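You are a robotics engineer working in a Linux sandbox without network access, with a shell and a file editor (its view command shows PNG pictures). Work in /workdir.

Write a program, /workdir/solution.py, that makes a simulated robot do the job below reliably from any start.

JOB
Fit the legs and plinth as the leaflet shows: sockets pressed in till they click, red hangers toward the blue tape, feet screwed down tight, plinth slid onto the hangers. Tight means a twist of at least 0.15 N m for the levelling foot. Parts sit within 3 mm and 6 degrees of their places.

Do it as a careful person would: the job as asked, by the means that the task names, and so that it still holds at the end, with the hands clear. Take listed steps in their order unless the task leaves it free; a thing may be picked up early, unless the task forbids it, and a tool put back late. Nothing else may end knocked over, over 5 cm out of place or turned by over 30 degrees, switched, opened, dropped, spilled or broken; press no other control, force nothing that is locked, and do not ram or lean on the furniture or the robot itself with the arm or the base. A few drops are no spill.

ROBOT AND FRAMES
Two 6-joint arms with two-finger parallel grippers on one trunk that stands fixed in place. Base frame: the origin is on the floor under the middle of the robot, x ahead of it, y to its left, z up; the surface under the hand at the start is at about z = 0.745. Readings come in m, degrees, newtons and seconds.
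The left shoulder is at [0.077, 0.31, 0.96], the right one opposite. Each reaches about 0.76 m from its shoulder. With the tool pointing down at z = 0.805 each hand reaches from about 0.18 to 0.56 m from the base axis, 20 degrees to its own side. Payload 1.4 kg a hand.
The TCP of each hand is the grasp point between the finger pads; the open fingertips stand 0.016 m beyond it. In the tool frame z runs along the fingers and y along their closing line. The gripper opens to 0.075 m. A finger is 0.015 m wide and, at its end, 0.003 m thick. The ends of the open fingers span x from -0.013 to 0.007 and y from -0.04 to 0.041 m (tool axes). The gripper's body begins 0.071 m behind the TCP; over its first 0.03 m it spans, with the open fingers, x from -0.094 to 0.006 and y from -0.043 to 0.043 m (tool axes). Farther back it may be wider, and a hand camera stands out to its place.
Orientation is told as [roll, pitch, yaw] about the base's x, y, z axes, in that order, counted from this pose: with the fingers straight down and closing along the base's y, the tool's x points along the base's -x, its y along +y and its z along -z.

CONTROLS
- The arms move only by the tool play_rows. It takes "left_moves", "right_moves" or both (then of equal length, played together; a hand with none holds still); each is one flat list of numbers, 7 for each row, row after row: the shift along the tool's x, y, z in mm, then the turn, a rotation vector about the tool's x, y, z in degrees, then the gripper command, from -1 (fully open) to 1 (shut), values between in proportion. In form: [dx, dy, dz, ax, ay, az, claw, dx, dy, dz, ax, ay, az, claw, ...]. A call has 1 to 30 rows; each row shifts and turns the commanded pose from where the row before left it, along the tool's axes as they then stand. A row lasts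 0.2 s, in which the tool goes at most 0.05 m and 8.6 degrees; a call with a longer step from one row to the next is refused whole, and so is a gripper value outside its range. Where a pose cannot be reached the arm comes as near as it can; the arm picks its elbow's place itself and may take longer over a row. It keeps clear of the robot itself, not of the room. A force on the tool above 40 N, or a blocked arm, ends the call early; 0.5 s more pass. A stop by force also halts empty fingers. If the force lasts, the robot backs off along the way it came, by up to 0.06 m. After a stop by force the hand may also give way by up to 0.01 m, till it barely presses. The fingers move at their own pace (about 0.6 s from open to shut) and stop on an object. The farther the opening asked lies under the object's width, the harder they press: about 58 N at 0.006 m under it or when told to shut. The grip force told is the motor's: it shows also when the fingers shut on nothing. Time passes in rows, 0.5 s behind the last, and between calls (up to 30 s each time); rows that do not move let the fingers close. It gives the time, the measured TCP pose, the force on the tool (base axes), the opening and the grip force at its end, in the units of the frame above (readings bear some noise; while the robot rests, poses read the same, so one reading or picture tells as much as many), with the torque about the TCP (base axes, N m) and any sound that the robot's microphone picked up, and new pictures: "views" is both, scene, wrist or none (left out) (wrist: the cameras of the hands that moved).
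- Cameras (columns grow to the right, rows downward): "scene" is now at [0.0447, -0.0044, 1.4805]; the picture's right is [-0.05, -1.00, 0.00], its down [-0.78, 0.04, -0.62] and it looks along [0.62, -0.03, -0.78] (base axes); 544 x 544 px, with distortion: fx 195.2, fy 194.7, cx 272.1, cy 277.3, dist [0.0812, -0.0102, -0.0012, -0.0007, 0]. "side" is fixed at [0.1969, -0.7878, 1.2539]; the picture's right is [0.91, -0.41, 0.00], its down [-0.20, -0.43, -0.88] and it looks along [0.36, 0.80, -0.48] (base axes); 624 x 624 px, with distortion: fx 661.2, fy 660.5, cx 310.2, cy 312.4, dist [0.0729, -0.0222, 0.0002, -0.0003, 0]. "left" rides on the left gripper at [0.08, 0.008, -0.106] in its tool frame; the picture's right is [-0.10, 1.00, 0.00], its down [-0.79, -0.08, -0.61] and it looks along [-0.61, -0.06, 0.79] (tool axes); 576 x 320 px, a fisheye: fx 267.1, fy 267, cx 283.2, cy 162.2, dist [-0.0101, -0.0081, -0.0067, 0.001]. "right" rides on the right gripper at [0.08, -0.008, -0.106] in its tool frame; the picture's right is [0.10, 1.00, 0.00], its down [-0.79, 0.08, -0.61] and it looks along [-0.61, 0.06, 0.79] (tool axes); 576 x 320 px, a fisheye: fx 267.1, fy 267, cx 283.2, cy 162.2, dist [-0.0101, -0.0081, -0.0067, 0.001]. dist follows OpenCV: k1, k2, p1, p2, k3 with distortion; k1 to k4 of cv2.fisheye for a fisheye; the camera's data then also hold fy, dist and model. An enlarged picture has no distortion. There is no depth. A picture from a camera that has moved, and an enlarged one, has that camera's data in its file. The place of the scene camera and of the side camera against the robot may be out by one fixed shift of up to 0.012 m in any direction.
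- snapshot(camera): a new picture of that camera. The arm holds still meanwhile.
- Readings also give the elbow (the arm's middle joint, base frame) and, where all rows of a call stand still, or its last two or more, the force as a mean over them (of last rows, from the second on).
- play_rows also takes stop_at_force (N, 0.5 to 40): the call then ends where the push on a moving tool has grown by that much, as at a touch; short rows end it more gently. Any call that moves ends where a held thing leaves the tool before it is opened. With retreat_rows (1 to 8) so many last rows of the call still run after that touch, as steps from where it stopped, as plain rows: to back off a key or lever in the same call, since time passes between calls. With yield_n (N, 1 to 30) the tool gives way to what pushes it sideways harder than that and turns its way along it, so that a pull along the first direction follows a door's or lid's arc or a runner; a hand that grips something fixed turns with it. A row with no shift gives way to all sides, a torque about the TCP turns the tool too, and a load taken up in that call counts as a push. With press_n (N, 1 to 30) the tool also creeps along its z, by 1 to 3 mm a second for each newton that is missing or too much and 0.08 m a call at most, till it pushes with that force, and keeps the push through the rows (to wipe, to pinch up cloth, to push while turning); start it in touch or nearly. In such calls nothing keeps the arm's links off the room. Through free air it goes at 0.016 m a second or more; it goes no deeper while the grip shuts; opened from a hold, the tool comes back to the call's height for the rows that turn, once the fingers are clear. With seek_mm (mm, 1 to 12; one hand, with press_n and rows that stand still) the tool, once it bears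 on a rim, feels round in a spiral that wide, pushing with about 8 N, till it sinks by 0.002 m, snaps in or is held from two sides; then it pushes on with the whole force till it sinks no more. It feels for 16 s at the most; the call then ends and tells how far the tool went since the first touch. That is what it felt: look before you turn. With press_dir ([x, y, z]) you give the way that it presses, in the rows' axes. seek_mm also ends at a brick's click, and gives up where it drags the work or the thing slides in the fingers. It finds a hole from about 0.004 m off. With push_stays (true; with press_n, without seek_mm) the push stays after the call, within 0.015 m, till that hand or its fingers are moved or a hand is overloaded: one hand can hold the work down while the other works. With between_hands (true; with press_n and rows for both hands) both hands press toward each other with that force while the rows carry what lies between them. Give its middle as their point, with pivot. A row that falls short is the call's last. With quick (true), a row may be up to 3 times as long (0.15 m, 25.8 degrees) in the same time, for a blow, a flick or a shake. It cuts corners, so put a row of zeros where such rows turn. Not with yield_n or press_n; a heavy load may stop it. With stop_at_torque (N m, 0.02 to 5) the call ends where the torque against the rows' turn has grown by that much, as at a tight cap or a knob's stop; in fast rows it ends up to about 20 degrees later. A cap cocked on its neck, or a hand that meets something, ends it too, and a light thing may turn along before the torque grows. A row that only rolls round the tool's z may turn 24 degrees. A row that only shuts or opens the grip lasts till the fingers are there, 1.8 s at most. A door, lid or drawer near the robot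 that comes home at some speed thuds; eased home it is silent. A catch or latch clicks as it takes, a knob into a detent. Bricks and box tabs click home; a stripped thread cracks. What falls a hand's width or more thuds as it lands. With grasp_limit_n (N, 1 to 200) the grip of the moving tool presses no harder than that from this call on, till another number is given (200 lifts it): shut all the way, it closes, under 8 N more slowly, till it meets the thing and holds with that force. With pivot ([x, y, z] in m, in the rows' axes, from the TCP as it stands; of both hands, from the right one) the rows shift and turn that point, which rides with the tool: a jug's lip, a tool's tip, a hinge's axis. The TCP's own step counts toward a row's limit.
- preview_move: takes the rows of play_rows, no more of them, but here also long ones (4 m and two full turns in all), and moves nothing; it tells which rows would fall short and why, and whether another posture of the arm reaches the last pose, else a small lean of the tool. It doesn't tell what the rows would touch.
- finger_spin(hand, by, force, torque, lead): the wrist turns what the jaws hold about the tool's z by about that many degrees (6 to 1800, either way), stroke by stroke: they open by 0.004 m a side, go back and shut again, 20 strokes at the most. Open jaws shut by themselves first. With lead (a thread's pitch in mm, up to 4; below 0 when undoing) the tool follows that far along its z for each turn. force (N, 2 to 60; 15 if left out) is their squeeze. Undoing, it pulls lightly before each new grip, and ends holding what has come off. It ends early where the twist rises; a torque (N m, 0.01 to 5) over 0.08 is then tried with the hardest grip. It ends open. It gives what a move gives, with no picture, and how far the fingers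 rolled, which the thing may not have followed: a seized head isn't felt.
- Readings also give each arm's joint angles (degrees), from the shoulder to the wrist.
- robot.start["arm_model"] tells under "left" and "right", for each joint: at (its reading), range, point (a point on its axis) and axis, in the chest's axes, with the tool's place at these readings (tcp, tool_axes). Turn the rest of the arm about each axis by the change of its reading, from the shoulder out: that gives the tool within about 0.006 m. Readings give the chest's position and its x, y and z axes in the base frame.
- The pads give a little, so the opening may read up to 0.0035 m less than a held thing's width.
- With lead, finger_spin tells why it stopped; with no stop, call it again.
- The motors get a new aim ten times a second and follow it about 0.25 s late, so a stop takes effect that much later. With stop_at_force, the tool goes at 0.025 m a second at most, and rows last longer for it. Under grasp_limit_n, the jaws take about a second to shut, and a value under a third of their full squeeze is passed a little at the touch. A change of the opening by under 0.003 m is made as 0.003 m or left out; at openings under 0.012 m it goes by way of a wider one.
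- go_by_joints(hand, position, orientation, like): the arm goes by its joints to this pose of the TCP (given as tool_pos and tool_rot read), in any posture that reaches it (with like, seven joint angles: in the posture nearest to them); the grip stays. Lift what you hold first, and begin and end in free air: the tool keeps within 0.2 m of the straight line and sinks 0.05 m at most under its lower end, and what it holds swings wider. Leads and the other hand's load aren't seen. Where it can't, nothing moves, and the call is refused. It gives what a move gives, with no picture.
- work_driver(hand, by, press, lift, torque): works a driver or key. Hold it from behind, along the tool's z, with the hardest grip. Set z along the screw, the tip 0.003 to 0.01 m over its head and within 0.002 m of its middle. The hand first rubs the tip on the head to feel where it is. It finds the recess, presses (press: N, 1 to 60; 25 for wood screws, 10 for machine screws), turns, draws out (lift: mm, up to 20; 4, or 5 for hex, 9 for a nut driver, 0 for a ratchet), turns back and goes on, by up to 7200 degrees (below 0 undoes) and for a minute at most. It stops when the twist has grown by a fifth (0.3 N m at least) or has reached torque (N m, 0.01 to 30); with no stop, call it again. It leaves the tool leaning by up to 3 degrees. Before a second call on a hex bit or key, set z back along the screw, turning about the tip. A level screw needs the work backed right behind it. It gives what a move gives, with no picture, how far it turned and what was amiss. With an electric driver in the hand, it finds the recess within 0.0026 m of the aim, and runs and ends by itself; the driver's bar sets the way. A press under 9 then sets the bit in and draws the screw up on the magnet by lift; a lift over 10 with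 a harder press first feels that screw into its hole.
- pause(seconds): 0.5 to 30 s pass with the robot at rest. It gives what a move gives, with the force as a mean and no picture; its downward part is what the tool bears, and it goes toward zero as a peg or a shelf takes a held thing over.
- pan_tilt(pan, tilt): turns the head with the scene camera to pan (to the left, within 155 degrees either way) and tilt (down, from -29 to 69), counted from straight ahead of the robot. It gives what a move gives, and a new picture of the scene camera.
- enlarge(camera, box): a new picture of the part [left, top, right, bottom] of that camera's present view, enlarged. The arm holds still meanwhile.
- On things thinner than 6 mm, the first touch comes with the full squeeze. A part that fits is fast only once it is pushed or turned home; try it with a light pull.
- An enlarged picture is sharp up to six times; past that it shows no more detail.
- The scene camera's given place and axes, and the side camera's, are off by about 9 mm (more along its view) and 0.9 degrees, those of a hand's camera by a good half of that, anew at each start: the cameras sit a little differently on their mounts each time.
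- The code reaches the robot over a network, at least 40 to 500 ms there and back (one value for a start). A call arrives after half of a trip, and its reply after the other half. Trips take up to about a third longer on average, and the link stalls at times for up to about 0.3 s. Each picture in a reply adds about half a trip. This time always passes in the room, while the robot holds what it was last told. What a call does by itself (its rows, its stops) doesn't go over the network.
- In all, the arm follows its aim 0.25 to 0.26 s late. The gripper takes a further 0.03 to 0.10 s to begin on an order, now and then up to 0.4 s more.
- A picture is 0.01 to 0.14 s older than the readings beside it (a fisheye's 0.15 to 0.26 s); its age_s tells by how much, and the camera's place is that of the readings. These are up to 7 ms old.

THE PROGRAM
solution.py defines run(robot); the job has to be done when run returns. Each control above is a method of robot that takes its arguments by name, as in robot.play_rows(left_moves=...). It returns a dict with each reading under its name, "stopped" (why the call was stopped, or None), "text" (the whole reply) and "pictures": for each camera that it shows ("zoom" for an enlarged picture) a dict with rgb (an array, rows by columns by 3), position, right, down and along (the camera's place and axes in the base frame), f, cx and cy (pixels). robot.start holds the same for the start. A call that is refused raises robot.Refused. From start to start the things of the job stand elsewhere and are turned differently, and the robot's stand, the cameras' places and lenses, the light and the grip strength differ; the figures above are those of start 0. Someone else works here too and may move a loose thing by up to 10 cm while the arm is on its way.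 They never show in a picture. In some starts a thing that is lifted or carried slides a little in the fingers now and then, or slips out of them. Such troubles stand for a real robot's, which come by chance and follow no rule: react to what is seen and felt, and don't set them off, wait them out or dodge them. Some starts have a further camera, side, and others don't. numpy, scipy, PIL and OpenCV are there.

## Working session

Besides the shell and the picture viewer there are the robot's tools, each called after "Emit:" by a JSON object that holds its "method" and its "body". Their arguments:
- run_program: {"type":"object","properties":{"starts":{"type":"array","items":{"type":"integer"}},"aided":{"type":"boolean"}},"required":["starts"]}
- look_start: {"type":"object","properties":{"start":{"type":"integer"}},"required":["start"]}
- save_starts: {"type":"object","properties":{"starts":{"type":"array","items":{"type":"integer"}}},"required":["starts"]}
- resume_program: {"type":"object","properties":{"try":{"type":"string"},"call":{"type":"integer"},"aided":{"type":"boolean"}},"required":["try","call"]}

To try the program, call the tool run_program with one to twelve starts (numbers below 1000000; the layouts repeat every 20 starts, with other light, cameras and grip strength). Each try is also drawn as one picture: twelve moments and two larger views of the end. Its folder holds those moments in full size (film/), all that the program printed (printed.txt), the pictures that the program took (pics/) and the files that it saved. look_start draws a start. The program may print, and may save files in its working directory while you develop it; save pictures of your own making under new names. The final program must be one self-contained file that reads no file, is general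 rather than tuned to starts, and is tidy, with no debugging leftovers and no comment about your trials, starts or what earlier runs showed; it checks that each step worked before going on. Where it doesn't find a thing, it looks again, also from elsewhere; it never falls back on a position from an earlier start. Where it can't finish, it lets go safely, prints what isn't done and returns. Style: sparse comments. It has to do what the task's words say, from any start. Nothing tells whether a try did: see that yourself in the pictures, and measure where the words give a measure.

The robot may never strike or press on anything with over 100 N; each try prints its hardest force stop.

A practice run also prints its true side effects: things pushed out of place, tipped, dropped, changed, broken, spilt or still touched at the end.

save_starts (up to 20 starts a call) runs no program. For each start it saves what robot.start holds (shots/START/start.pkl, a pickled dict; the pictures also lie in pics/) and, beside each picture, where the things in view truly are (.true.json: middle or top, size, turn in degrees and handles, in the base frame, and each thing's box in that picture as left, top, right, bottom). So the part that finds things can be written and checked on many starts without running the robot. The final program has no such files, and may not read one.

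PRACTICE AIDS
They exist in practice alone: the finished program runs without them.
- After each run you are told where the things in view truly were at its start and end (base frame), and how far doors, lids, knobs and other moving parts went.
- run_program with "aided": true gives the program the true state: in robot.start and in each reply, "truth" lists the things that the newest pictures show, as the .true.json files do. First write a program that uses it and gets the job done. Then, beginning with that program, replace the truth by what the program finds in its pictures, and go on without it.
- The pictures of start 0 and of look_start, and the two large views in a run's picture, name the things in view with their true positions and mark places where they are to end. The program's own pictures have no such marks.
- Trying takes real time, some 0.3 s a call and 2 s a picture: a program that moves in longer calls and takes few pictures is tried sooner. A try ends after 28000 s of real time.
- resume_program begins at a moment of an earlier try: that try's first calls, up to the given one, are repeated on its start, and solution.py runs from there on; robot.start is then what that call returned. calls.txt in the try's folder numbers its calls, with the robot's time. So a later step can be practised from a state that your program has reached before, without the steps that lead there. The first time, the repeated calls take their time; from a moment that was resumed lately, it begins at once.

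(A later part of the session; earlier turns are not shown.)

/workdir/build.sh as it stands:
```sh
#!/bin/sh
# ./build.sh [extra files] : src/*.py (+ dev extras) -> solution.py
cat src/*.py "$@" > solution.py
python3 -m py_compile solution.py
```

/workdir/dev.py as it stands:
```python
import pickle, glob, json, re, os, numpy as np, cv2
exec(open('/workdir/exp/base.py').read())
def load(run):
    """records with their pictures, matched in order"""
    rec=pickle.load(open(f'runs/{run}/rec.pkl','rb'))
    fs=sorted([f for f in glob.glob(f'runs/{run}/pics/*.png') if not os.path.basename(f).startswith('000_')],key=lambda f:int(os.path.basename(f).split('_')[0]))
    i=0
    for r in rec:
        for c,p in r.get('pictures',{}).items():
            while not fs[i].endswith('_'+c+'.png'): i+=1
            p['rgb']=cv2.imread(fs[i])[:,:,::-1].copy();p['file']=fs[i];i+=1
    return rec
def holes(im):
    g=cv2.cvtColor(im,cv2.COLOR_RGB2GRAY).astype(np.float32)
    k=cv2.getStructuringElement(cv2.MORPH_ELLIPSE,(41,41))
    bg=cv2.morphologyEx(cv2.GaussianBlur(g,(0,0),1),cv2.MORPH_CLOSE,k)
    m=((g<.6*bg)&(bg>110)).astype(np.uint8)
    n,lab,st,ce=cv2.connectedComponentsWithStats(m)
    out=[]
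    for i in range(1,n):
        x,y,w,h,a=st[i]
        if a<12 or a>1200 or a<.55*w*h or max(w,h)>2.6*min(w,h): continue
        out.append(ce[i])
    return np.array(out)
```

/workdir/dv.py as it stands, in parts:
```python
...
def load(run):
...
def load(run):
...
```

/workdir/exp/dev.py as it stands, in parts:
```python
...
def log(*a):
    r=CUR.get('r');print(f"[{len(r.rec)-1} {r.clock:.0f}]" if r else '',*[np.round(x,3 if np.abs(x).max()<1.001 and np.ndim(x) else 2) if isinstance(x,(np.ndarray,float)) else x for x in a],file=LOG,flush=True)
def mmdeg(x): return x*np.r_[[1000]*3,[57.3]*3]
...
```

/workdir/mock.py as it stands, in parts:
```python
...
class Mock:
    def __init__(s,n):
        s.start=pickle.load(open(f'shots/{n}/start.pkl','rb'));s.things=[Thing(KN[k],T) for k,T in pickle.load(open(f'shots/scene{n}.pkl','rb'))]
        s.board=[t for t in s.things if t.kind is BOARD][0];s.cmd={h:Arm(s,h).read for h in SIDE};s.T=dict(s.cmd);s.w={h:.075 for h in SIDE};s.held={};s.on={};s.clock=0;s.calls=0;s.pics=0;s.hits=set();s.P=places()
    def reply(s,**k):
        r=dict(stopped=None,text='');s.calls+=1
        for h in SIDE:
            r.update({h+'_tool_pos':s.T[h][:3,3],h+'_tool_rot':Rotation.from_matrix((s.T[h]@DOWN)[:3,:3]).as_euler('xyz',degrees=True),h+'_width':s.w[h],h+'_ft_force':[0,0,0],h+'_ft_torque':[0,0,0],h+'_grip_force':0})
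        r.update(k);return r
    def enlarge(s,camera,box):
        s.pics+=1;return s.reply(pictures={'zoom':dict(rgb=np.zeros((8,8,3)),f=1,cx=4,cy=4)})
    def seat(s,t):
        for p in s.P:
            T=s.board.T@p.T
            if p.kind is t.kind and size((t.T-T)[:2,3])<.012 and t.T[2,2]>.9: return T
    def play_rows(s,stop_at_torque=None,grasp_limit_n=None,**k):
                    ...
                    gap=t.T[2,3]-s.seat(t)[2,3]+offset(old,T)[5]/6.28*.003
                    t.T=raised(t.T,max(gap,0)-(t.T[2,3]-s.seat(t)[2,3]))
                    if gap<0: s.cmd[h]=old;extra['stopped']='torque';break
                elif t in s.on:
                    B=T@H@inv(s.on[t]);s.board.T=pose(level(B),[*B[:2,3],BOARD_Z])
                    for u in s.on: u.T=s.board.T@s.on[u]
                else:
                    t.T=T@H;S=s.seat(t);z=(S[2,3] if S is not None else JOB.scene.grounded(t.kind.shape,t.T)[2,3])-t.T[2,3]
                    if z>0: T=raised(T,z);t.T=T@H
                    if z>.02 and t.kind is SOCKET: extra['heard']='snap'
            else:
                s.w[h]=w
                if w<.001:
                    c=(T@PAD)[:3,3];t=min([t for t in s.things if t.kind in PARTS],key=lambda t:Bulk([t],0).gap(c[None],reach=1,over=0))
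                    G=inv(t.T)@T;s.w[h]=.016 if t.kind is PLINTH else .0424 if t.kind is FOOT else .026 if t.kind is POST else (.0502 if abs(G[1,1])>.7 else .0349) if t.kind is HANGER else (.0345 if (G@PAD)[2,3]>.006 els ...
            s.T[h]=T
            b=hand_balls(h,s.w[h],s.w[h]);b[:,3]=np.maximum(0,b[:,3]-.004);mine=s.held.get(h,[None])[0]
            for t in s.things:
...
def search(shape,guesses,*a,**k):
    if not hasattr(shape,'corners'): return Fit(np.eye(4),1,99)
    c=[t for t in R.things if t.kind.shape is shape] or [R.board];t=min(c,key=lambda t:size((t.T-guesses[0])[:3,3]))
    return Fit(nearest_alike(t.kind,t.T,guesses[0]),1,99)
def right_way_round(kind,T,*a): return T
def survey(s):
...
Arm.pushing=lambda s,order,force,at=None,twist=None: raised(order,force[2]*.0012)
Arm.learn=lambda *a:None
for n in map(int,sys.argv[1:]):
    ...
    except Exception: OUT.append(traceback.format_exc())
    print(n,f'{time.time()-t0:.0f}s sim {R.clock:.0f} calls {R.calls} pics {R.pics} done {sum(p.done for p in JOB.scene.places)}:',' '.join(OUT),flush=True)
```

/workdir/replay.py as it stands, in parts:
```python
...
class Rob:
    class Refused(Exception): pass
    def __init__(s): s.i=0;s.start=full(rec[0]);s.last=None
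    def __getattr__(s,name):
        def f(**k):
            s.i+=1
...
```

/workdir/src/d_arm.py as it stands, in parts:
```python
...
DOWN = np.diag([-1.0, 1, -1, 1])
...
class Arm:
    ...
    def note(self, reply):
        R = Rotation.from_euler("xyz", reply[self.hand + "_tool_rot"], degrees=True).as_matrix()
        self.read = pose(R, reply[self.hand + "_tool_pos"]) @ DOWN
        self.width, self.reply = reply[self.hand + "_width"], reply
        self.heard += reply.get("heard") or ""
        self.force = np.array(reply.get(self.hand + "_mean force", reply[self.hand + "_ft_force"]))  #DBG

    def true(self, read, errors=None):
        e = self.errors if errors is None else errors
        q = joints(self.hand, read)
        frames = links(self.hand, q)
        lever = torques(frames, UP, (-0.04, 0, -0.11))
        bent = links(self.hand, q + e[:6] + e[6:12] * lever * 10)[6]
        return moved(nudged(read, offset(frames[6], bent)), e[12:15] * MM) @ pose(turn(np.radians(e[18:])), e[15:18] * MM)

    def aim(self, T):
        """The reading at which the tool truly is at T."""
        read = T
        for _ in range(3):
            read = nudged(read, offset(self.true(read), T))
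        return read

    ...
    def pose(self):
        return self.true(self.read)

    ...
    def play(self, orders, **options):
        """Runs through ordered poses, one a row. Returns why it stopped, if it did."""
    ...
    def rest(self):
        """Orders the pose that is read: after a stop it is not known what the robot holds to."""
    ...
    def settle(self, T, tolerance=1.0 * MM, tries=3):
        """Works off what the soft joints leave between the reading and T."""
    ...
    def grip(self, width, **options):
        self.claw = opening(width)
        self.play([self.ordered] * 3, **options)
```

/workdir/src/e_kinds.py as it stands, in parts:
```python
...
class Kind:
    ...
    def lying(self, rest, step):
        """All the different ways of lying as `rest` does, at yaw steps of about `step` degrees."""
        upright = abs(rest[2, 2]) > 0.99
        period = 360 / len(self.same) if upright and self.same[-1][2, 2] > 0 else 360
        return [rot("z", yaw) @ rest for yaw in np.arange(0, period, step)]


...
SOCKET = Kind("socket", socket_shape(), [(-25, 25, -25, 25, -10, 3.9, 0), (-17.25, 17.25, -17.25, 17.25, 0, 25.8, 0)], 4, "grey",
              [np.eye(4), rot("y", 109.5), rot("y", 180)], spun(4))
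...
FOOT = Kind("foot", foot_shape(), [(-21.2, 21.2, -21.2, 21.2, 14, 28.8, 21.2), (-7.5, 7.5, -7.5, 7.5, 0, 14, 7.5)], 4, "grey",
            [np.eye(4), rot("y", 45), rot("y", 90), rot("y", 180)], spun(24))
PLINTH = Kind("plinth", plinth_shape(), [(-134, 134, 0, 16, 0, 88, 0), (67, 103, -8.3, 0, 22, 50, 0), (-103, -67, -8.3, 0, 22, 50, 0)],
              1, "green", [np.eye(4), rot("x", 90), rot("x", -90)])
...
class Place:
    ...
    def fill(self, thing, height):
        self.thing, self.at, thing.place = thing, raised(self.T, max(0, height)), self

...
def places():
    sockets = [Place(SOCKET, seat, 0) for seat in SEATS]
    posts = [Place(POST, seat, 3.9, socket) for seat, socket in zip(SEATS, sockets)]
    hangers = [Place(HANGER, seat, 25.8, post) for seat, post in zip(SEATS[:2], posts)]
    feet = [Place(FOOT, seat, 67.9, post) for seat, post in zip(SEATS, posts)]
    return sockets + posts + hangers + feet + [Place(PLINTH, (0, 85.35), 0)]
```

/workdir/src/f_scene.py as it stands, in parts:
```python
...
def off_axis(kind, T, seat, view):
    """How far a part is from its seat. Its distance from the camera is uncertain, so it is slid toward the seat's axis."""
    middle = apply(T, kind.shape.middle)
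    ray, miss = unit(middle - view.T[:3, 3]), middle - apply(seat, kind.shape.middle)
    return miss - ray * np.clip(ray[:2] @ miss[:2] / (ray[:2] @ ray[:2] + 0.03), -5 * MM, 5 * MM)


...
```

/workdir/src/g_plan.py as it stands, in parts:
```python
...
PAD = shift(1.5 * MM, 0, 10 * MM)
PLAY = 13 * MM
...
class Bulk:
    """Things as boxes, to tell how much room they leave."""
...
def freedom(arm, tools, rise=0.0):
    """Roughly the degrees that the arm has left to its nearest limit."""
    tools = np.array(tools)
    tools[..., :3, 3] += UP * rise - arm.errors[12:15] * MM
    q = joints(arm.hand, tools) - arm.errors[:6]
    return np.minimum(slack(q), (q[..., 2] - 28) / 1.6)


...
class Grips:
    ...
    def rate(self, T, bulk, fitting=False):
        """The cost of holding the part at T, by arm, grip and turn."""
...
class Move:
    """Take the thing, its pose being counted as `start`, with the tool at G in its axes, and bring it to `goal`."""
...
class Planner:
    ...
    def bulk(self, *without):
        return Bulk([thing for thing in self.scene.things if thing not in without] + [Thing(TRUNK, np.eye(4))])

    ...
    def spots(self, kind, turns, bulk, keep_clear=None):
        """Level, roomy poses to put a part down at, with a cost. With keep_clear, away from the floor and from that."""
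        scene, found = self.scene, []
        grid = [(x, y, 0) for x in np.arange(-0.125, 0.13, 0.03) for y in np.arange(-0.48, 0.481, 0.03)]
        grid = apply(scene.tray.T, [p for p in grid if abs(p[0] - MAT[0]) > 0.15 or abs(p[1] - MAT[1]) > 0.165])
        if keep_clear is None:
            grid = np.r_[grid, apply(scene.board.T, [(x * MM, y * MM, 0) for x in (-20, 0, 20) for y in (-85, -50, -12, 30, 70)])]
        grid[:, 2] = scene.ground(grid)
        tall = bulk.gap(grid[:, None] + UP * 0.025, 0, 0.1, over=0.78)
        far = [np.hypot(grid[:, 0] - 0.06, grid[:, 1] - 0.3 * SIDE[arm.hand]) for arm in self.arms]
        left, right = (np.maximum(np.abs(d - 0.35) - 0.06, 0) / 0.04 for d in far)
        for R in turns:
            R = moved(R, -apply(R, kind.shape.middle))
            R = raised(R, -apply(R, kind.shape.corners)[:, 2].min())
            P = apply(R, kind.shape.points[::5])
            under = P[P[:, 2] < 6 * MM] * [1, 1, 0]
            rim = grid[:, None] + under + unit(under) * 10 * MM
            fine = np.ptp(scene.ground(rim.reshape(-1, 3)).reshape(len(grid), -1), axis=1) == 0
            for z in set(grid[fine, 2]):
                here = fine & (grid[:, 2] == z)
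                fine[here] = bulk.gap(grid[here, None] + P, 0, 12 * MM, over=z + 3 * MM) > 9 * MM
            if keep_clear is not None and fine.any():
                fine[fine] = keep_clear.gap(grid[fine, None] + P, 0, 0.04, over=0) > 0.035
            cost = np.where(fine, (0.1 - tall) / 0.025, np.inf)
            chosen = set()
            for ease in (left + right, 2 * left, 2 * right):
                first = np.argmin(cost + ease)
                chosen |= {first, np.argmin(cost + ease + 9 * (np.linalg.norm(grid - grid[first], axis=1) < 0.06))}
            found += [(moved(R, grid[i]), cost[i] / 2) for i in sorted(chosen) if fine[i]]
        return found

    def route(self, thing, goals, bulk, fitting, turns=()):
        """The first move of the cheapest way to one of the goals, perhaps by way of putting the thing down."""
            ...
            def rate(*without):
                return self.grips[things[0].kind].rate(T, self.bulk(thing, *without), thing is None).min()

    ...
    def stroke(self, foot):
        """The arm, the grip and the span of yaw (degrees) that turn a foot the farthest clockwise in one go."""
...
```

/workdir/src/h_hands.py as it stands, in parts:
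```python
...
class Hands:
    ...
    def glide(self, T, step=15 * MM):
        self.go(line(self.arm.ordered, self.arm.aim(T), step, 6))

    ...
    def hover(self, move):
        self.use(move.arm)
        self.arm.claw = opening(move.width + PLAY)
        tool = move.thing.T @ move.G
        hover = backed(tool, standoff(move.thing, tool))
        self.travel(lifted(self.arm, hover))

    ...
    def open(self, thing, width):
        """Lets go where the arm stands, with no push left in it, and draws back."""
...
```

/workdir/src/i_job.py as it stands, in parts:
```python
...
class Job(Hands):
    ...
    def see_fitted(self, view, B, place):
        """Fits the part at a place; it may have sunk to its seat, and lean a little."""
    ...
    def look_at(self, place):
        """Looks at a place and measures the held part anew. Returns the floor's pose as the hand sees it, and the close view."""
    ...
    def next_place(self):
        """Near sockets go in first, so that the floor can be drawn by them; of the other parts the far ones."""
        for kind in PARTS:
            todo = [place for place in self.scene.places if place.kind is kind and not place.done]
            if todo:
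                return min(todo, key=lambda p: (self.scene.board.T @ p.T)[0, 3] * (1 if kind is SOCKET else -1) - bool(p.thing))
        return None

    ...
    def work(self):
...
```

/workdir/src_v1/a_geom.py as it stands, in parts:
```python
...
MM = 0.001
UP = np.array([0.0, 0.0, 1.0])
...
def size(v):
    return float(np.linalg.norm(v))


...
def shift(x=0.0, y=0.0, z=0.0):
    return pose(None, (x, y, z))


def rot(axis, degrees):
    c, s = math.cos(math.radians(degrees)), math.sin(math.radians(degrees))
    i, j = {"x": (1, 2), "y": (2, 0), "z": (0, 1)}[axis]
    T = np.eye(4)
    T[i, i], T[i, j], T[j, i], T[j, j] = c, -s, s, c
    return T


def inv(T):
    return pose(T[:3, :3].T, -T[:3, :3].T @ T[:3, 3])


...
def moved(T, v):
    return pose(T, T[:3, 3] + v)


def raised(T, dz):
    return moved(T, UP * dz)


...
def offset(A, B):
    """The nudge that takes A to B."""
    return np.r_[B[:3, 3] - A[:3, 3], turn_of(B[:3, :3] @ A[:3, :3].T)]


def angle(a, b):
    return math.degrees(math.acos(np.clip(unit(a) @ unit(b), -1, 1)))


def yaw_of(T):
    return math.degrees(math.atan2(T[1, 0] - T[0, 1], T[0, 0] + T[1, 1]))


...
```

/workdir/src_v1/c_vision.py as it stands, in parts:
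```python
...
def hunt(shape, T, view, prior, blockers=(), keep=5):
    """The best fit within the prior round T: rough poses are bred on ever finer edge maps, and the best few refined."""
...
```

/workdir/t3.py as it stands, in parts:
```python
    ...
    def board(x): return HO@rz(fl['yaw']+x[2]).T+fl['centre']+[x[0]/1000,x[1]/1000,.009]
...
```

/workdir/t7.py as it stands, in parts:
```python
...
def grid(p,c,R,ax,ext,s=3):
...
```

```bash
cd /workdir && python3 - <<'E'
s=open('mock.py').read()
s=s.replace("r=dict(stopped=None,text='');s.calls+=1","r={'stopped':None,'text':'','left_joint angles':[0]*7,'right_joint angles':[0]*7};s.calls+=1")
s=s.replace("    def enlarge(s,","""    class Refused(Exception): pass
    def go_by_joints(s,hand,position,orientation,like):
        s.cmd[hand]=s.T[hand];return s.reply()
    def enlarge(s,""")
s=s.replace("def right_way_round(kind,T,*a): return T","""def hunt(shape,T,*a,**k): return search(shape,[T])
def fit(shape,T,*a,**k): return search(shape,[T])
def right_way_round(kind,T,*a): return T""")
s=s.replace("""                    if z>0: T=raised(T,z);t.T=T@H
""","""                    if S is not None and t.kind is FOOT: z+=.0105
                    if S is not None and z>-.002: T=moved(T,(S-t.T)[:3,3]*[1,1,0]);t.T=T@H
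                    if z>0: T=raised(T,z);t.T=T@H
""")
s=s.replace("if p.kind is t.kind and size((t.T-T)[:2,3])<.012","if p.kind is t.kind and size((t.T-T)[:2,3])<.03")
open('mock.py','w').write(s)
E
(timeout 560 python3 mock.py 0 1 2 3 4 5 6 7 8 9 > /tmp/m1.txt 2>&1 &  timeout 560 python3 mock.py 15 10 11 12 13 14 16 17 18 19 > /tmp/m2.txt 2>&1; wait); cut -c1-420 /tmp/m1.txt /tmp/m2.txt
```

```text
Giving up: the hands' cameras do not agree with the head's
0 7s sim 410 calls 234 pics 234 done 0: TROUBLE the hands' cameras do not agree with the head's TROUBLE the hands' cameras do not agree with the head's TROUBLE the hands' cameras do not agree with the head's TROUBLE the hands' cameras do not agree with the head's TROUBLE the hands' cameras do not agree with the head's TROUBLE the hands' cameras do not agree with the head's TROUBLE the hands' cameras do not agree with
Giving up: the hands' cameras do not agree with the head's
1 7s sim 401 calls 234 pics 234 done 0: TROUBLE the hands' cameras do not agree with the head's TROUBLE the hands' cameras do not agree with the head's TROUBLE the hands' cameras do not agree with the head's TROUBLE the hands' cameras do not agree with the head's TROUBLE the hands' cameras do not agree with the head's TROUBLE the hands' cameras do not agree with the head's TROUBLE the hands' cameras do not agree with
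Giving up: the hands' cameras do not agree with the head's
2 7s sim 410 calls 234 pics 234 done 0: TROUBLE the hands' cameras do not agree with the head's TROUBLE the hands' cameras do not agree with the head's TROUBLE the hands' cameras do not agree with the head's TROUBLE the hands' cameras do not agree with the head's TROUBLE the hands' cameras do not agree with the head's TROUBLE the hands' cameras do not agree with the head's TROUBLE the hands' cameras do not agree with
Giving up: the hands' cameras do not agree with the head's
3 8s sim 405 calls 234 pics 234 done 0: TROUBLE the hands' cameras do not agree with the head's TROUBLE the hands' cameras do not agree with the head's TROUBLE the hands' cameras do not agree with the head's TROUBLE the hands' cameras do not agree with the head's TROUBLE the hands' cameras do not agree with the head's TROUBLE the hands' cameras do not agree with the head's TROUBLE the hands' cameras do not agree with
Giving up: the hands' cameras do not agree with the head's
4 7s sim 406 calls 234 pics 234 done 0: TROUBLE the hands' cameras do not agree with the head's TROUBLE the hands' cameras do not agree with the head's TROUBLE the hands' cameras do not agree with the head's TROUBLE the hands' cameras do not agree with the head's TROUBLE the hands' cameras do not agree with the head's TROUBLE the hands' cameras do not agree with the head's TROUBLE the hands' cameras do not agree with
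Giving up: the hands' cameras do not agree with the head's
5 7s sim 401 calls 234 pics 234 done 0: TROUBLE the hands' cameras do not agree with the head's TROUBLE the hands' cameras do not agree with the head's TROUBLE the hands' cameras do not agree with the head's TROUBLE the hands' cameras do not agree with the head's TROUBLE the hands' cameras do not agree with the head's TROUBLE the hands' cameras do not agree with the head's TROUBLE the hands' cameras do not agree with
Giving up: the hands' cameras do not agree with the head's
6 7s sim 410 calls 234 pics 234 done 0: TROUBLE the hands' cameras do not agree with the head's TROUBLE the hands' cameras do not agree with the head's TROUBLE the hands' cameras do not agree with the head's TROUBLE the hands' cameras do not agree with the head's TROUBLE the hands' cameras do not agree with the head's TROUBLE the hands' cameras do not agree with the head's TROUBLE the hands' cameras do not agree with
Giving up: the hands' cameras do not agree with the head's
7 7s sim 412 calls 234 pics 234 done 0: TROUBLE the hands' cameras do not agree with the head's TROUBLE the hands' cameras do not agree with the head's TROUBLE the hands' cameras do not agree with the head's TROUBLE the hands' cameras do not agree with the head's TROUBLE the hands' cameras do not agree with the head's TROUBLE the hands' cameras do not agree with the head's TROUBLE the hands' cameras do not agree with
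Giving up: the hands' cameras do not agree with the head's
8 8s sim 408 calls 234 pics 234 done 0: TROUBLE the hands' cameras do not agree with the head's TROUBLE the hands' cameras do not agree with the head's TROUBLE the hands' cameras do not agree with the head's TROUBLE the hands' cameras do not agree with the head's TROUBLE the hands' cameras do not agree with the head's TROUBLE the hands' cameras do not agree with the head's TROUBLE the hands' cameras do not agree with
Giving up: the hands' cameras do not agree with the head's
9 7s sim 412 calls 234 pics 234 done 0: TROUBLE the hands' cameras do not agree with the head's TROUBLE the hands' cameras do not agree with the head's TROUBLE the hands' cameras do not agree with the head's TROUBLE the hands' cameras do not agree with the head's TROUBLE the hands' cameras do not agree with the head's TROUBLE the hands' cameras do not agree with the head's TROUBLE the hands' cameras do not agree with
Giving up: the hands' cameras do not agree with the head's
15 7s sim 414 calls 234 pics 234 done 0: TROUBLE the hands' cameras do not agree with the head's TROUBLE the hands' cameras do not agree with the head's TROUBLE the hands' cameras do not agree with the head's TROUBLE the hands' cameras do not agree with the head's TROUBLE the hands' cameras do not agree with the head's TROUBLE the hands' cameras do not agree with the head's TROUBLE the hands' cameras do not agree wit
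Giving up: the hands' cameras do not agree with the head's
10 8s sim 409 calls 234 pics 234 done 0: TROUBLE the hands' cameras do not agree with the head's TROUBLE the hands' cameras do not agree with the head's TROUBLE the hands' cameras do not agree with the head's TROUBLE the hands' cameras do not agree with the head's TROUBLE the hands' cameras do not agree with the head's TROUBLE the hands' cameras do not agree with the head's TROUBLE the hands' cameras do not agree wit
Giving up: the hands' cameras do not agree with the head's
11 7s sim 409 calls 234 pics 234 done 0: TROUBLE the hands' cameras do not agree with the head's TROUBLE the hands' cameras do not agree with the head's TROUBLE the hands' cameras do not agree with the head's TROUBLE the hands' cameras do not agree with the head's TROUBLE the hands' cameras do not agree with the head's TROUBLE the hands' cameras do not agree with the head's TROUBLE the hands' cameras do not agree wit
Giving up: the hands' cameras do not agree with the head's
12 6s sim 410 calls 234 pics 234 done 0: TROUBLE the hands' cameras do not agree with the head's TROUBLE the hands' cameras do not agree with the head's TROUBLE the hands' cameras do not agree with the head's TROUBLE the hands' cameras do not agree with the head's TROUBLE the hands' cameras do not agree with the head's TROUBLE the hands' cameras do not agree with the head's TROUBLE the hands' cameras do not agree wit
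Giving up: the hands' cameras do not agree with the head's
13 7s sim 394 calls 234 pics 234 done 0: TROUBLE the hands' cameras do not agree with the head's TROUBLE the hands' cameras do not agree with the head's TROUBLE the hands' cameras do not agree with the head's TROUBLE the hands' cameras do not agree with the head's TROUBLE the hands' cameras do not agree with the head's TROUBLE the hands' cameras do not agree with the head's TROUBLE the hands' cameras do not agree wit
Giving up: the hands' cameras do not agree with the head's
14 7s sim 402 calls 234 pics 234 done 0: TROUBLE the hands' cameras do not agree with the head's TROUBLE the hands' cameras do not agree with the head's TROUBLE the hands' cameras do not agree with the head's TROUBLE the hands' cameras do not agree with the head's TROUBLE the hands' cameras do not agree with the head's TROUBLE the hands' cameras do not agree with the head's TROUBLE the hands' cameras do not agree wit
Giving up: the hands' cameras do not agree with the head's
16 7s sim 407 calls 234 pics 234 done 0: TROUBLE the hands' cameras do not agree with the head's TROUBLE the hands' cameras do not agree with the head's TROUBLE the hands' cameras do not agree with the head's TROUBLE the hands' cameras do not agree with the head's TROUBLE the hands' cameras do not agree with the head's TROUBLE the hands' cameras do not agree with the head's TROUBLE the hands' cameras do not agree wit
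Giving up: the hands' cameras do not agree with the head's
17 7s sim 408 calls 234 pics 234 done 0: TROUBLE the hands' cameras do not agree with the head's TROUBLE the hands' cameras do not agree with the head's TROUBLE the hands' cameras do not agree with the head's TROUBLE the hands' cameras do not agree with the head's TROUBLE the hands' cameras do not agree with the head's TROUBLE the hands' cameras do not agree with the head's TROUBLE the hands' cameras do not agree wit
Giving up: the hands' cameras do not agree with the head's
18 7s sim 409 calls 234 pics 234 done 0: TROUBLE the hands' cameras do not agree with the head's TROUBLE the hands' cameras do not agree with the head's TROUBLE the hands' cameras do not agree with the head's TROUBLE the hands' cameras do not agree with the head's TROUBLE the hands' cameras do not agree with the head's TROUBLE the hands' cameras do not agree with the head's TROUBLE the hands' cameras do not agree wit
Giving up: the hands' cameras do not agree with the head's
19 7s sim 405 calls 234 pics 234 done 0: TROUBLE the hands' cameras do not agree with the head's TROUBLE the hands' cameras do not agree with the head's TROUBLE the hands' cameras do not agree with the head's TROUBLE the hands' cameras do not agree with the head's TROUBLE the hands' cameras do not agree with the head's TROUBLE the hands' cameras do not agree with the head's TROUBLE the hands' cameras do not agree wit
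```

```bash
cd /workdir && sed -i 's/^Arm.learn=lambda \*a:None/Arm.learn=lambda s,*a:s.sightings.append(0)/' mock.py && python3 - <<'E'
s=open('mock.py').read()
s=s.replace("' '.join(OUT),flush=True)","' '.join(o[:60] if 'Traceback' not in o else o[-400:] for o in OUT)[:700],flush=True)")
open('mock.py','w').write(s)
E
timeout 200 python3 mock.py 15 | cut -c1-800
```

```text
15 20s sim 1343 calls 822 pics 243 done 15: Lso0 Lso0 Lso3 Lso~12 Lso1 Lpo0 Lpo1 Lpo0 Lpo0 Rha6 Rha~8 Rha1 Lfo6 Rfo3 Rfo2 Rfo3 Rpl0
```

```bash
cd /workdir && (timeout 560 python3 mock.py 0 1 2 3 4 5 6 7 8 9 > /tmp/m1.txt 2>&1 &  timeout 560 python3 mock.py 10 11 12 13 14 16 17 18 19 > /tmp/m2.txt 2>&1; wait); cut -c1-330 /tmp/m1.txt /tmp/m2.txt
```

```text
0 24s sim 1466 calls 896 pics 263 done 15: Lso6 Lso1 DRAG right [-80.  20.   0.   0.   0.   0.] Lso~14 Rso1 Lso~14 Lso1 Lpo1 Lpo~9 Rpo1 Lpo0 Lpo2 Rha~11 Lha3 Rha3 Rfo~17 Lfo2 Rfo2 Rfo5 Rfo4 Rpl20
1 30s sim 1524 calls 923 pics 267 done 15: Lso1 Lso~10 Rso1 Rha~1 DRAG right [-80.   0.   0.   0.   0.   0.] Lso4 Lso~12 Rso1 Lpo~9 Rpo1 Lpo4 Lpo8 Lpo~40 Lpo~17 Lpo0 Rha3 Rha~21 Lha7 Rfo2 Rfo15 Rfo1 Rfo15 Rpl32
2 24s sim 1384 calls 847 pics 255 done 15: Lso0 Lso10 Rha~1 DRAG right [-80. -20.   0.   0.   0.  10.] Lso0 Lso~11 Rso1 Rpo2 Lpo1 Lpo8 Lpo0 Rha7 Rha~11 Lha3 Rfo1 Rfo4 REACH [ 43.  62.  27.  90. -22.  86.] Rfo3 Rfo5 Rpl8
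3 22s sim 1340 calls 821 pics 243 done 15: Lso0 Lso1 Lso1 Lso~13 Rso1 Rpo0 Lpo0 Lpo1 Lpo0 Rha10 Rha~28 Rha~10 Lha2 Rfo2 Rfo13 Rfo0 Rfo2 Rpl18
4 22s sim 1391 calls 865 pics 253 done 15: Lso1 Lso1 Lso5 Lso7 Lpo3 Lpo8 Lpo2 Lpo1 Rha~19 Lha10 Lha1 Rfo~18 Lfo4 Rfo4 Rfo5 Rfo1 Rpl~15 Lpl8
5 28s sim 1481 calls 893 pics 263 done 15: Lso1 Lso1 Lpo~0 Lfo~2 DRAG left [-80.  40.   0.   0.   0.   0.] Lso1 Lso5 Lpo2 Lpo0 Lpo0 Lpo~26 Lpo13 Lha9 Rha~13 Lha2 Lfo4 Lfo4 Rfo2 Rfo~21 Lfo0 Rpl~15 Lpl8
6 21s sim 1401 calls 853 pics 249 done 15: Lso0 Lso1 Lso5 Lso5 Lpo0 Rpo4 Lpo0 Lpo0 Rha~11 Lha3 Rha8 Lfo15 Rfo6 Rfo12 Rfo1 Rpl~19 Lpl~12 Lpl5
7 27s sim 1408 calls 863 pics 249 done 15: Lso1 Lso1 Lso1 Lso~9 Lso1 Lpo1 Lpo0 Lpo0 Lpo~24 Lpo0 Rha~11 Lha3 Lha13 Rfo4 Lfo8 Rfo1 Rfo~29 Lfo12 Rpl~13 Lpl6
8 31s sim 1448 calls 883 pics 261 done 15: Lso1 Lso4 Lpo~0 Rfo~0 Rfo~0 DRAG right [-80. -40.   0.   0.   0.   0.] Lso3 Lso~9 Rso1 Lpo~8 Rpo0 Lpo1 Lpo4 Lpo2 Rha1 Rha4 Rfo0 Rfo3 Rfo0 Rfo~19 Lfo3 Rpl1
9 20s sim 1344 calls 828 pics 245 done 15: Lso0 Lso1 Lso11 Lso10 Lpo0 Lpo2 Lpo0 Lpo~23 Lpo0 Lha7 Rha~17 Lha5 Lfo2 Lfo4 Rfo11 Rfo1 Rpl~11 Lpl4
10 26s sim 1451 calls 875 pics 259 done 15: Lso0 Lso2 Rfo~0 Rha~1 Rfo~2 DRAG right [-80. -40.   0.   0.   0.   0.] Lso1 Lso12 Lpo~7 Rpo0 Lpo0 Lpo2 Lpo0 Rha1 Rha~10 Lha2 Rfo0 Rfo4 Rfo0 Rfo1 Rpl2
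Giving up: no post can be brought to its place
11 12s sim 391 calls 243 pics 155 done 7: Lso0 Lso2 Lfo~0 DRAG right [-80.  20.   0.   0.   0.   0.] Lso1 Lso4 Lpo4 Lpo0 Lpo~25 HIT leaflet -2 ['fetch', 'take'] Lpo~16 Lpo0 TROUBLE no post can be brought to its place TROUBLE no post can be brought to its place TROUBLE no post can be brought to its place TROUBLE no post can be br
12 28s sim 1461 calls 889 pics 261 done 15: Lso1 Lso0 Lpo~0 Rpo~0 DRAG right [-80.  40.   0.   0.   0.   0.] Lso2 Lso1 Lpo0 Rpo1 Lpo0 Lpo0 Rha~10 Lha2 Rha~11 Rha3 Rfo~15 Lfo0 Rfo2 Rfo5 Rfo2 Rpl~23 Lpl14
13 24s sim 1389 calls 848 pics 257 done 15: Lso0 Lso1 Lpo~0 DRAG left [-80. -20.   0.   0.   0. -10.] Lso8 Lso~14 Lso1 Lpo0 Lpo3 Lpo0 Lpo0 Rha~10 Lha2 Rha10 Lfo4 Rfo2 Rfo9 Rfo7 Rpl15
14 30s sim 1494 calls 925 pics 269 done 15: Rso1 Lso~10 Rso1 Rfo~0 Rha~1 Rfo~2 DRAG right [-80. -40.   0.   0.   0.   0.] Lso11 Lso~10 Rso1 Rpo11 Lpo11 Lpo~13 Rpo0 Lpo~17 Rpo0 Rha2 Rha~12 Rha4 Rfo0 Rfo2 Rfo0 Rfo9 Rpl~14 Rpl2
16 25s sim 1357 calls 832 pics 247 done 15: Lso0 Lso0 Lso6 Lso1 Lpo0 Lpo9 Lpo~18 Lpo0 Lpo~28 Lpo~17 Lpo0 Lha9 Rha4 Lfo1 Rfo2 Rfo4 Rfo~21 Rfo3 Rpl16
17 21s sim 1401 calls 849 pics 255 done 15: Lso0 Lso0 Lso1 Lha~0 DRAG right [-60.   0.   0.   0.   0.   0.] Lso~12 Rso1 Lpo3 Lpo0 Lpo0 Lpo~17 Lpo0 Rha11 Lha2 Rfo2 Lfo12 Rfo4 Rfo7 Rpl19
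18 27s sim 1426 calls 871 pics 259 done 15: Lso1 Lso0 Rpo~0 Rfo~0 Rha~3 DRAG right [-80. -40.   0.   0.   0.   0.] Lso~8 Rso1 Lso2 Lpo0 Rpo0 Lpo0 Lpo3 Rha6 Rha~9 Rha1 Rfo4 Rfo0 Rfo1 Rfo1 Rpl2
Giving up: no socket can be brought to its place
19 11s sim 166 calls 101 pics 111 done 3: Lso0 Lso0 Lso0 TROUBLE no socket can be brought to its place TROUBLE no socket can be brought to its place TROUBLE no socket can be brought to its place TROUBLE no socket can be brought to its place TROUBLE no socket can be brought to its place TROUBLE no socket can be brought to its pla
```

```bash
cd /workdir
cat > /tmp/t.py <<'E'
import sys;sys.argv=['x']
exec(open('/workdir/mock.py').read())
R=Mock(19);JOB=Job(R);JOB.work()
s=JOB.scene;print(s.board.T[:3,3],yaw_of(s.board.T),s.tray.T[:3,3])
for t in s.loose:
    if t.kind is SOCKET:
        print(t.T[:3,3],t.T[2,2],JOB.plan.grips[SOCKET].rate(t.T,JOB.plan.bulk(t)).min(),JOB.plan.grips[SOCKET].rate(t.T,Bulk([x for x in s.things if x is not t])).min(),JOB.plan.grips[SOCKET].rate(t.T,Bulk([])).min())
        for o in s.loose:
            if size(o.middle-t.middle)<.15: print('  ',o.kind.name,o.middle)
E
python3 /tmp/t.py
```

```text
Giving up: no socket can be brought to its place
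[0.4  0.02 0.77] -89.5633209614165 [0.39 0.02 0.75]
[0.52 0.27 0.78] 0.1772343190480951 13.307380462258743 13.307380462258743 13.307380462258743
   post [0.52 0.41 0.79]
   post [0.43 0.38 0.79]
   socket [0.53 0.27 0.78]
```

```bash
cd /workdir && cat >> /tmp/t.py <<'E'
p=JOB.next_place();seat=s.board.T@p.T;print('seat',seat[:3,3])
t=[t for t in s.loose if t.kind is SOCKET][0];g=JOB.plan.grips[SOCKET];b=JOB.plan.bulk(t)
print('seat rate',g.rate(seat,b,True).min(), 'start',np.round(g.rate(t.T,b).min(-1),0))
for rests in (SOCKET.rests[:1],SOCKET.rests):
    turns=[T for rest in rests for T in SOCKET.lying(rest,30)]
    sp=JOB.plan.spots(SOCKET,turns,b);print(len(sp),JOB.plan.route(t,[(seat,0)],b,True,turns).cost)
print([ (np.round(T[:2,3],2).tolist()) for T,c in sp[:12]])
print(t.T)
E
python3 /tmp/t.py; grep -a "MOVE" runs/014_start19/log.txt | sed -e 's/  */ /g' | head -8 | cut -c1-150
```

```text
Giving up: no socket can be brought to its place
[0.4  0.02 0.77] -89.5633209614165 [0.39 0.02 0.75]
[0.52 0.27 0.78] 0.1772343190480951 13.307380462258743 13.307380462258743 13.307380462258743
   post [0.52 0.41 0.79]
   post [0.43 0.38 0.79]
   socket [0.53 0.27 0.78]
seat [ 0.46 -0.07  0.77]
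seat rate 15.688377008697795 start [[13. 20. 17. inf inf inf inf inf inf inf inf inf inf inf inf inf inf inf inf inf inf inf inf inf inf inf inf 24. 31. 25. 22. 28. 30. 23. 35. inf inf inf inf inf inf inf inf inf inf inf inf inf inf
  inf inf inf inf inf inf inf inf inf inf inf inf inf inf inf inf inf inf inf]
 [inf inf inf inf inf inf inf inf inf inf inf inf inf inf inf inf inf inf inf inf inf inf inf inf inf inf inf inf inf inf inf inf inf inf inf inf inf inf inf inf inf inf inf inf inf inf inf inf inf
  inf inf inf inf inf inf inf inf inf inf inf inf inf inf inf inf inf inf inf]]
18 inf
108 inf
[[0.29, 0.5], [0.33, -0.46], [0.35, 0.5], [0.39, -0.46], [0.32, 0.02], [0.39, 0.02], [0.29, 0.5], [0.33, -0.46], [0.35, 0.5], [0.39, -0.46], [0.35, 0.02], [0.43, -0.0]]
[[ 0.17 -0.46  0.87  0.52]
 [ 0.05  0.89  0.46  0.27]
 [-0.98 -0.03  0.18  0.78]
 [ 0.    0.    0.    1.  ]]
[48 76] MOVE left socket 0.48 True [0.37 0.19 0.77] [0.34 0.1 0.77] 5.92 7.5
[133 212] MOVE left socket 0.49 True [0.26 0.38 0.76] [0.35 0.07 0.77] 6.2 7.5
[163 266] MOVE left socket 3.15 True [0.48 0.24 0.77] [ 0.44 -0.07 0.77] 4.52 15.0
[209 331] MOVE left socket 3.33 True [0.3 0.49 0.76] [ 0.44 -0.07 0.77] 13.01 15.0
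[255 403] MOVE left socket 3.32 True [0.3 0.48 0.76] [ 0.44 -0.07 0.77] 12.8 15.0
[299 473] MOVE left socket 3.33 True [0.3 0.48 0.76] [ 0.44 -0.07 0.77] 12.79 15.0
[346 546] MOVE left socket 3.34 True [0.3 0.49 0.76] [ 0.44 -0.07 0.77] 12.95 15.0
[391 617] MOVE left socket 3.34 True [0.3 0.48 0.76] [ 0.44 -0.07 0.77] 12.89 15.0
```

```bash
cd /workdir && python3 - <<'E'
def sub(path, pairs):
    s=open(path).read()
    for a,b in pairs:
        assert s.count(a)==1,(path,a,s.count(a))
        s=s.replace(a,b)
    open(path,'w').write(s)
sub('src/g_plan.py',[
('''            for ease in (left + right, 2 * left, 2 * right):
                first''','''            for ease in (left + right, 2 * left, 2 * right):
                first'''),
('''        left, right = (np.maximum(np.abs(d - 0.35) - 0.06, 0) / 0.04 for d in far)
''','''        left, right = (np.maximum(np.abs(d - 0.35) - 0.06, 0) / 0.04 for d in far)
        outer = [np.abs(d - 0.47) / 0.02 for d in far] * (len(turns) > 12 and keep_clear is None)
'''),
('''            found += [(moved(R, grid[i])''','''            chosen |= {np.argmin(cost + ease) for ease in outer}
            found += [(moved(R, grid[i])'''),
])
E
python3 /tmp/t.py | tail -9 | cut -c1-200; python3 mock.py 19
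```

```text
 [inf inf inf inf inf inf inf inf inf inf inf inf inf inf inf inf inf inf inf inf inf inf inf inf inf inf inf inf inf inf inf inf inf inf inf inf inf inf inf inf inf inf inf inf inf inf inf inf inf
  inf inf inf inf inf inf inf inf inf inf inf inf inf inf inf inf inf inf inf]]
18 inf
134 inf
[[0.29, 0.5], [0.33, -0.46], [0.35, 0.5], [0.39, -0.46], [0.51, -0.46], [0.32, 0.02], [0.39, 0.02], [0.43, -0.0], [0.29, 0.5], [0.33, -0.46], [0.35, 0.5], [0.39, -0.46]]
[[ 0.17 -0.46  0.87  0.52]
 [ 0.05  0.89  0.46  0.27]
 [-0.98 -0.03  0.18  0.78]
 [ 0.    0.    0.    1.  ]]
Giving up: no socket can be brought to its place
19 12s sim 166 calls 101 pics 111 done 3: Lso0 Lso0 Lso0 TROUBLE no socket can be brought to its place TROUBLE no socket can be brought to its place TROUBLE no socket can be brought to its place TROUBLE no socket can be brought to its place TROUBLE no socket can be brought to its place TROUBLE no socket can be brought to its place TROUBLE no socket can be brought to its place TROUBLE no socket can be brought to its place TROUBLE no socket can be brought to its place
```

```bash
cd /workdir && cat >> /tmp/t.py <<'E'
print('----')
st=g.rate(t.T,b)
for gi in np.nonzero(np.isfinite(st[0]).any(-1))[0]:
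    G=g.tools[gi,st[0,gi].argmin()];tool=t.T@G
    best=[min([g.rate(T,b)[0,gi].min() for T,c in sp if abs(T[2,2]-zz)<.2] or [np.inf]) for zz in (1,-.33,-1)]
    print(gi,g.widths[gi],'z in part',np.round(G[:3,2],2),'x',np.round(G[:3,0],2),'lean',round(angle(tool[:3,2],-UP)),np.round(best,1))
E
python3 /tmp/t.py | sed -n '/----/,$p' | cut -c1-200; grep -a "knock" -m3 shots/19/pics/*scene.true.json | cut -c1-200; python3 - <<'E'
import json,glob
for t in json.load(open(glob.glob('/workdir/shots/19/pics/*scene.true.json')[0])):
    if 'socket' in str(t): print(t)
E
```

```text
----
0 0.0345 z in part [0.99 0.   0.13] x [ 0.13  0.   -0.99] lean 18 [ inf 12.9  inf]
1 0.0345 z in part [ 1.  0. -0.] x [-0.  0. -1.] lean 10 [ inf 20.6  inf]
2 0.0345 z in part [ 0.99  0.   -0.13] x [-0.13  0.   -0.99] lean 3 [inf 18. inf]
27 0.05 z in part [0.79 0.   0.61] x [ 0.61  0.   -0.79] lean 48 [ inf 19.7  inf]
28 0.05 z in part [0.87 0.   0.5 ] x [ 0.5   0.   -0.87] lean 40 [ inf 27.9  inf]
29 0.05 z in part [0.92 0.   0.38] x [ 0.38  0.   -0.92] lean 33 [ inf 22.6  inf]
30 0.05 z in part [0.97 0.   0.26] x [ 0.26  0.   -0.97] lean 25 [inf 21. inf]
31 0.05 z in part [0.99 0.   0.13] x [ 0.13  0.   -0.99] lean 18 [ inf 27.2  inf]
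32 0.05 z in part [ 1.  0. -0.] x [-0.  0. -1.] lean 10 [ inf 30.8  inf]
33 0.05 z in part [ 0.99  0.   -0.13] x [-0.13  0.   -0.99] lean 3 [ inf 24.9  inf]
34 0.05 z in part [ 0.97  0.   -0.26] x [-0.26  0.   -0.97] lean 5 [ inf 32.6  inf]
{"time_s": 0.0, "things": [{"name": "upturned unit floor", "centre": [0.407, 0.015, 0.765], "size": [0.268, 0.24, 0.018], "yaw": -90.0, "tilt": 0, "foot_top_z": [0.756, 0.774], "box": [228, 221, 324, 
```

```bash
cd /workdir && cat >> /tmp/t.py <<'E'
print('====')
rates=[(T,g.rate(T,b)) for T,c in sp];sr=g.rate(seat,b,True)
for gi in range(len(g.widths)):
    G=g.tools[gi,0]
    best=[min([r[:,gi].min() for T,r in rates if abs(T[2,2]-zz)<.2] or [np.inf]) for zz in (1,-.33,-1)]
    if np.isfinite(best).sum()>1 or np.isfinite(sr[:,gi]).any():print(gi,g.widths[gi],np.round(G[:3,2],2),np.round(G[:3,0],2),np.round(best,1),sr[:,gi].min().round(1))
print([sum(abs(T[2,2]-zz)<.2 for T,c in sp) for zz in (1,-.33,-1)])
E
python3 /tmp/t.py | sed -n '/====/,$p' | cut -c1-200; python3 - <<'E'
import json,glob
for t in json.load(open(glob.glob('/workdir/shots/19/pics/*scene.true.json')[0]))['things']:
    if 'socket' in t['name']: print(t)
E
```

```text
====
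7 0.0345 [ 0.71  0.   -0.71] [-0.71  0.   -0.71] [11.7  inf  inf] 41.0
8 0.0345 [ 0.61  0.   -0.79] [-0.79  0.   -0.61] [15.3  inf  inf] 34.2
9 0.0345 [ 0.5   0.   -0.87] [-0.87  0.   -0.5 ] [10.5  inf  inf] 22.3
10 0.0345 [ 0.38  0.   -0.92] [-0.92  0.   -0.38] [14. inf inf] 19.3
11 0.0345 [ 0.26  0.   -0.97] [-0.97  0.   -0.26] [9.1 inf inf] 15.7
12 0.0345 [ 0.13  0.   -0.99] [-0.99  0.   -0.13] [14.2  inf  inf] 20.3
13 0.0345 [ 0.  0. -1.] [-1.  0.  0.] [11.5  inf  inf] 18.3
14 0.0345 [-0.13  0.   -0.99] [-0.99  0.    0.13] [9.3 inf inf] 19.4
15 0.0345 [-0.26  0.   -0.97] [-0.97  0.    0.26] [7.9 inf inf] 18.7
16 0.0345 [-0.38  0.   -0.92] [-0.92  0.    0.38] [12.3  inf  inf] 24.6
17 0.0345 [-0.5   0.   -0.87] [-0.87  0.    0.5 ] [16.4  inf  inf] 30.9
21 0.05 [0.13 0.   0.99] [ 0.99  0.   -0.13] [ inf 33.3 24.6] inf
22 0.05 [0.26 0.   0.97] [ 0.97  0.   -0.26] [ inf 30.7 24.8] inf
23 0.05 [0.38 0.   0.92] [ 0.92  0.   -0.38] [ inf 22.2 18.5] inf
24 0.05 [0.5  0.   0.87] [ 0.87  0.   -0.5 ] [ inf 22.4 22.5] inf
25 0.05 [0.61 0.   0.79] [ 0.79  0.   -0.61] [ inf 21.2 27.7] inf
26 0.05 [0.71 0.   0.71] [ 0.71  0.   -0.71] [ inf 20.  28.6] inf
60 0.05 [-0.87  0.    0.5 ] [0.5  0.   0.87] [ inf 24.6 25.9] inf
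61 0.05 [-0.79  0.    0.61] [0.61 0.   0.79] [ inf 29.1 28.2] inf
62 0.05 [-0.71  0.    0.71] [0.71 0.   0.71] [ inf 25.8 22.8] inf
63 0.05 [-0.61  0.    0.79] [0.79 0.   0.61] [ inf 29.2 23.9] inf
64 0.05 [-0.5   0.    0.87] [0.87 0.   0.5 ] [ inf 25.4 18. ] inf
[np.int64(22), np.int64(89), np.int64(23)]
{'name': 'knock in leg socket', 'centre': [0.547, 0.278, 0.768], 'size': [0.05, 0.05, 0.036], 'yaw': 119.0, 'tilt': 15, 'foot_top_z': [0.744, 0.792], 'box': [191, 206, 210, 225]}
{'name': 'knock in leg socket', 'centre': [0.47, 0.196, 0.772], 'size': [0.05, 0.05, 0.036], 'yaw': -19.0, 'tilt': 1, 'foot_top_z': [0.754, 0.791], 'box': [211, 227, 232, 246]}
{'name': 'knock in leg socket', 'centre': [0.253, 0.383, 0.772], 'size': [0.05, 0.05, 0.036], 'yaw': -51.0, 'tilt': 0, 'foot_top_z': [0.754, 0.79], 'box': [130, 287, 155, 311]}
{'name': 'knock in leg socket', 'centre': [0.365, 0.195, 0.772], 'size': [0.05, 0.05, 0.036], 'yaw': 112.0, 'tilt': 1, 'foot_top_z': [0.754, 0.791], 'box': [206, 257, 227, 277]}
```

```bash
cd /workdir && python3 - <<'E'
import pickle,numpy as np
out={}
for n in range(20):
    d=pickle.load(open(f'shots/scene{n}.pkl','rb'));B=[T for k,T in d if k=='floor'][0];Tr=[T for k,T in d if k=='tray'][0];P=[T for k,T in d if k=='plinth'][0]
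    out[n]=[round(float(v),3) for v in (*B[:2,3],*Tr[:2,3],*P[:2,3])]
open('exp/layouts.py','w').write('\n\nLAYOUTS='+repr(out)+'''
def layout_of(s):
    v=np.r_[s.board.T[:2,3],s.tray.T[:2,3],([t.T for t in s.loose if t.kind is PLINTH]+[s.board.T])[0][:2,3]]
    return min(LAYOUTS,key=lambda n:size(v-LAYOUTS[n]))
''')
print({n:v[:2] for n,v in out.items()})
E
cat > exp/e11.py <<'E'


def _next(job):
    s=job.scene
    if not hasattr(job,'k'):
        job.n=layout_of(s);log('layout',job.n)
        job.k=min(range(4),key=lambda k:min(size((s.board.T@s.places[k].T)[:2,3]-[.06,.3*sd]) for sd in (1,-1))) if job.n in SPIN else sorted(range(4),key=lambda k:(s.board.T@s.places[k].T)[0,3])[2]
    for i in (job.k,job.k+4,job.k+10):
        if not s.places[i].done: return s.places[i]
SPIN=(3,6,19)
Job.next_place=_next
Job.shift_board=lambda j:False
_screw=Job.screw
def txt(r): return [l for l in r['text'].split('\n') if not any(l.startswith(k) for k in('left_','right_','chest','head','clock'))]
def _spin(job,place):
    foot=place.thing;T=pose(None,foot.T[:3,3]);foot.T=T
    Gs=[shift(z=.022)@rot('z',y)@DOWN@inv(PAD) for y in range(0,360,15)]
    arm,G=max(((a,G) for a in job.arms for G in Gs),key=lambda c:freedom(c[0],T@c[1]));log('freedom',freedom(arm,T@G))
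    job.hover(Move(0,arm,foot,G=G,width=.0424))
    for i in range(7):
        B,view=job.look_at(place);found=job.see_fitted(view,B,place);miss=off_axis(FOOT,found.T,B@place.T,view);place.fill(foot,miss[2])
        log('  foot',miss/MM,'yaw',yaw_of(B),B[:2,3])
        if place.done: break
        T=pose(None,(B@place.T)[:3,3]+miss);job.glide(T@G,10*MM);arm.settle(T@G,1.5*MM,2)
        r=job.scene.robot.finger_spin(hand=arm.hand,by=720,force=15,torque=0.22,lead=2.5);arm.note(r);log('  spin',txt(r),mmdeg(offset(T@G,arm.pose)),r[arm.hand+'_ft_torque'])
        arm.rest();arm.grip(.0424+PLAY);job.glide(raised(T@G,.01))
        place.done='tight' in r['text'] or 'twist' in r['text'] and i>3
    place.done=True
    job.open(foot,.0424)
def _both(job,place):
    (_spin if job.n in SPIN else _screw)(job,place)
    if job.n in (6,18):
        foot=place.thing;arm,G,span=job.plan.stroke(foot);foot.T=pose(None,foot.T[:3,3])
        job.hover(Move(0,arm,foot,G=G,width=.0424));B,view=job.look_at(place);T=pose(None,(B@place.at)[:3,3]);job.glide(T@G,10*MM);arm.settle(T@G,1.5*MM,2)
        arm.grip(0,grasp_limit_n=200);r0=arm.read
        for s in range(2,min(span,40),3):
            arm.play([arm.aim(T@rot('z',-s)@G)]*3);log('  strip',s,mmdeg(offset(r0,arm.read)),arm.reply[arm.hand+'_ft_torque'],arm.heard)
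        job.open(foot,.0424);log('yaw',yaw_of(B),yaw_of(job.look_at(place)[0]))
Job.screw=_both
LIMIT=800
E
./build.sh exp/dev.py exp/layouts.py exp/e11.py
```

```text
{0: [0.521, -0.005], 1: [0.541, -0.045], 2: [0.488, -0.05], 3: [0.417, 0.002], 4: [0.427, 0.061], 5: [0.52, 0.107], 6: [0.443, 0.081], 7: [0.402, 0.115], 8: [0.464, -0.034], 9: [0.412, 0.099], 10: [0.454, -0.005], 11: [0.456, 0.01], 12: [0.472, 0.024], 13: [0.495, 0.08], 14: [0.512, -0.108], 15: [0.355, 0.06], 16: [0.415, 0.026], 17: [0.456, 0.07], 18: [0.46, -0.003], 19: [0.404, 0.017]}
```

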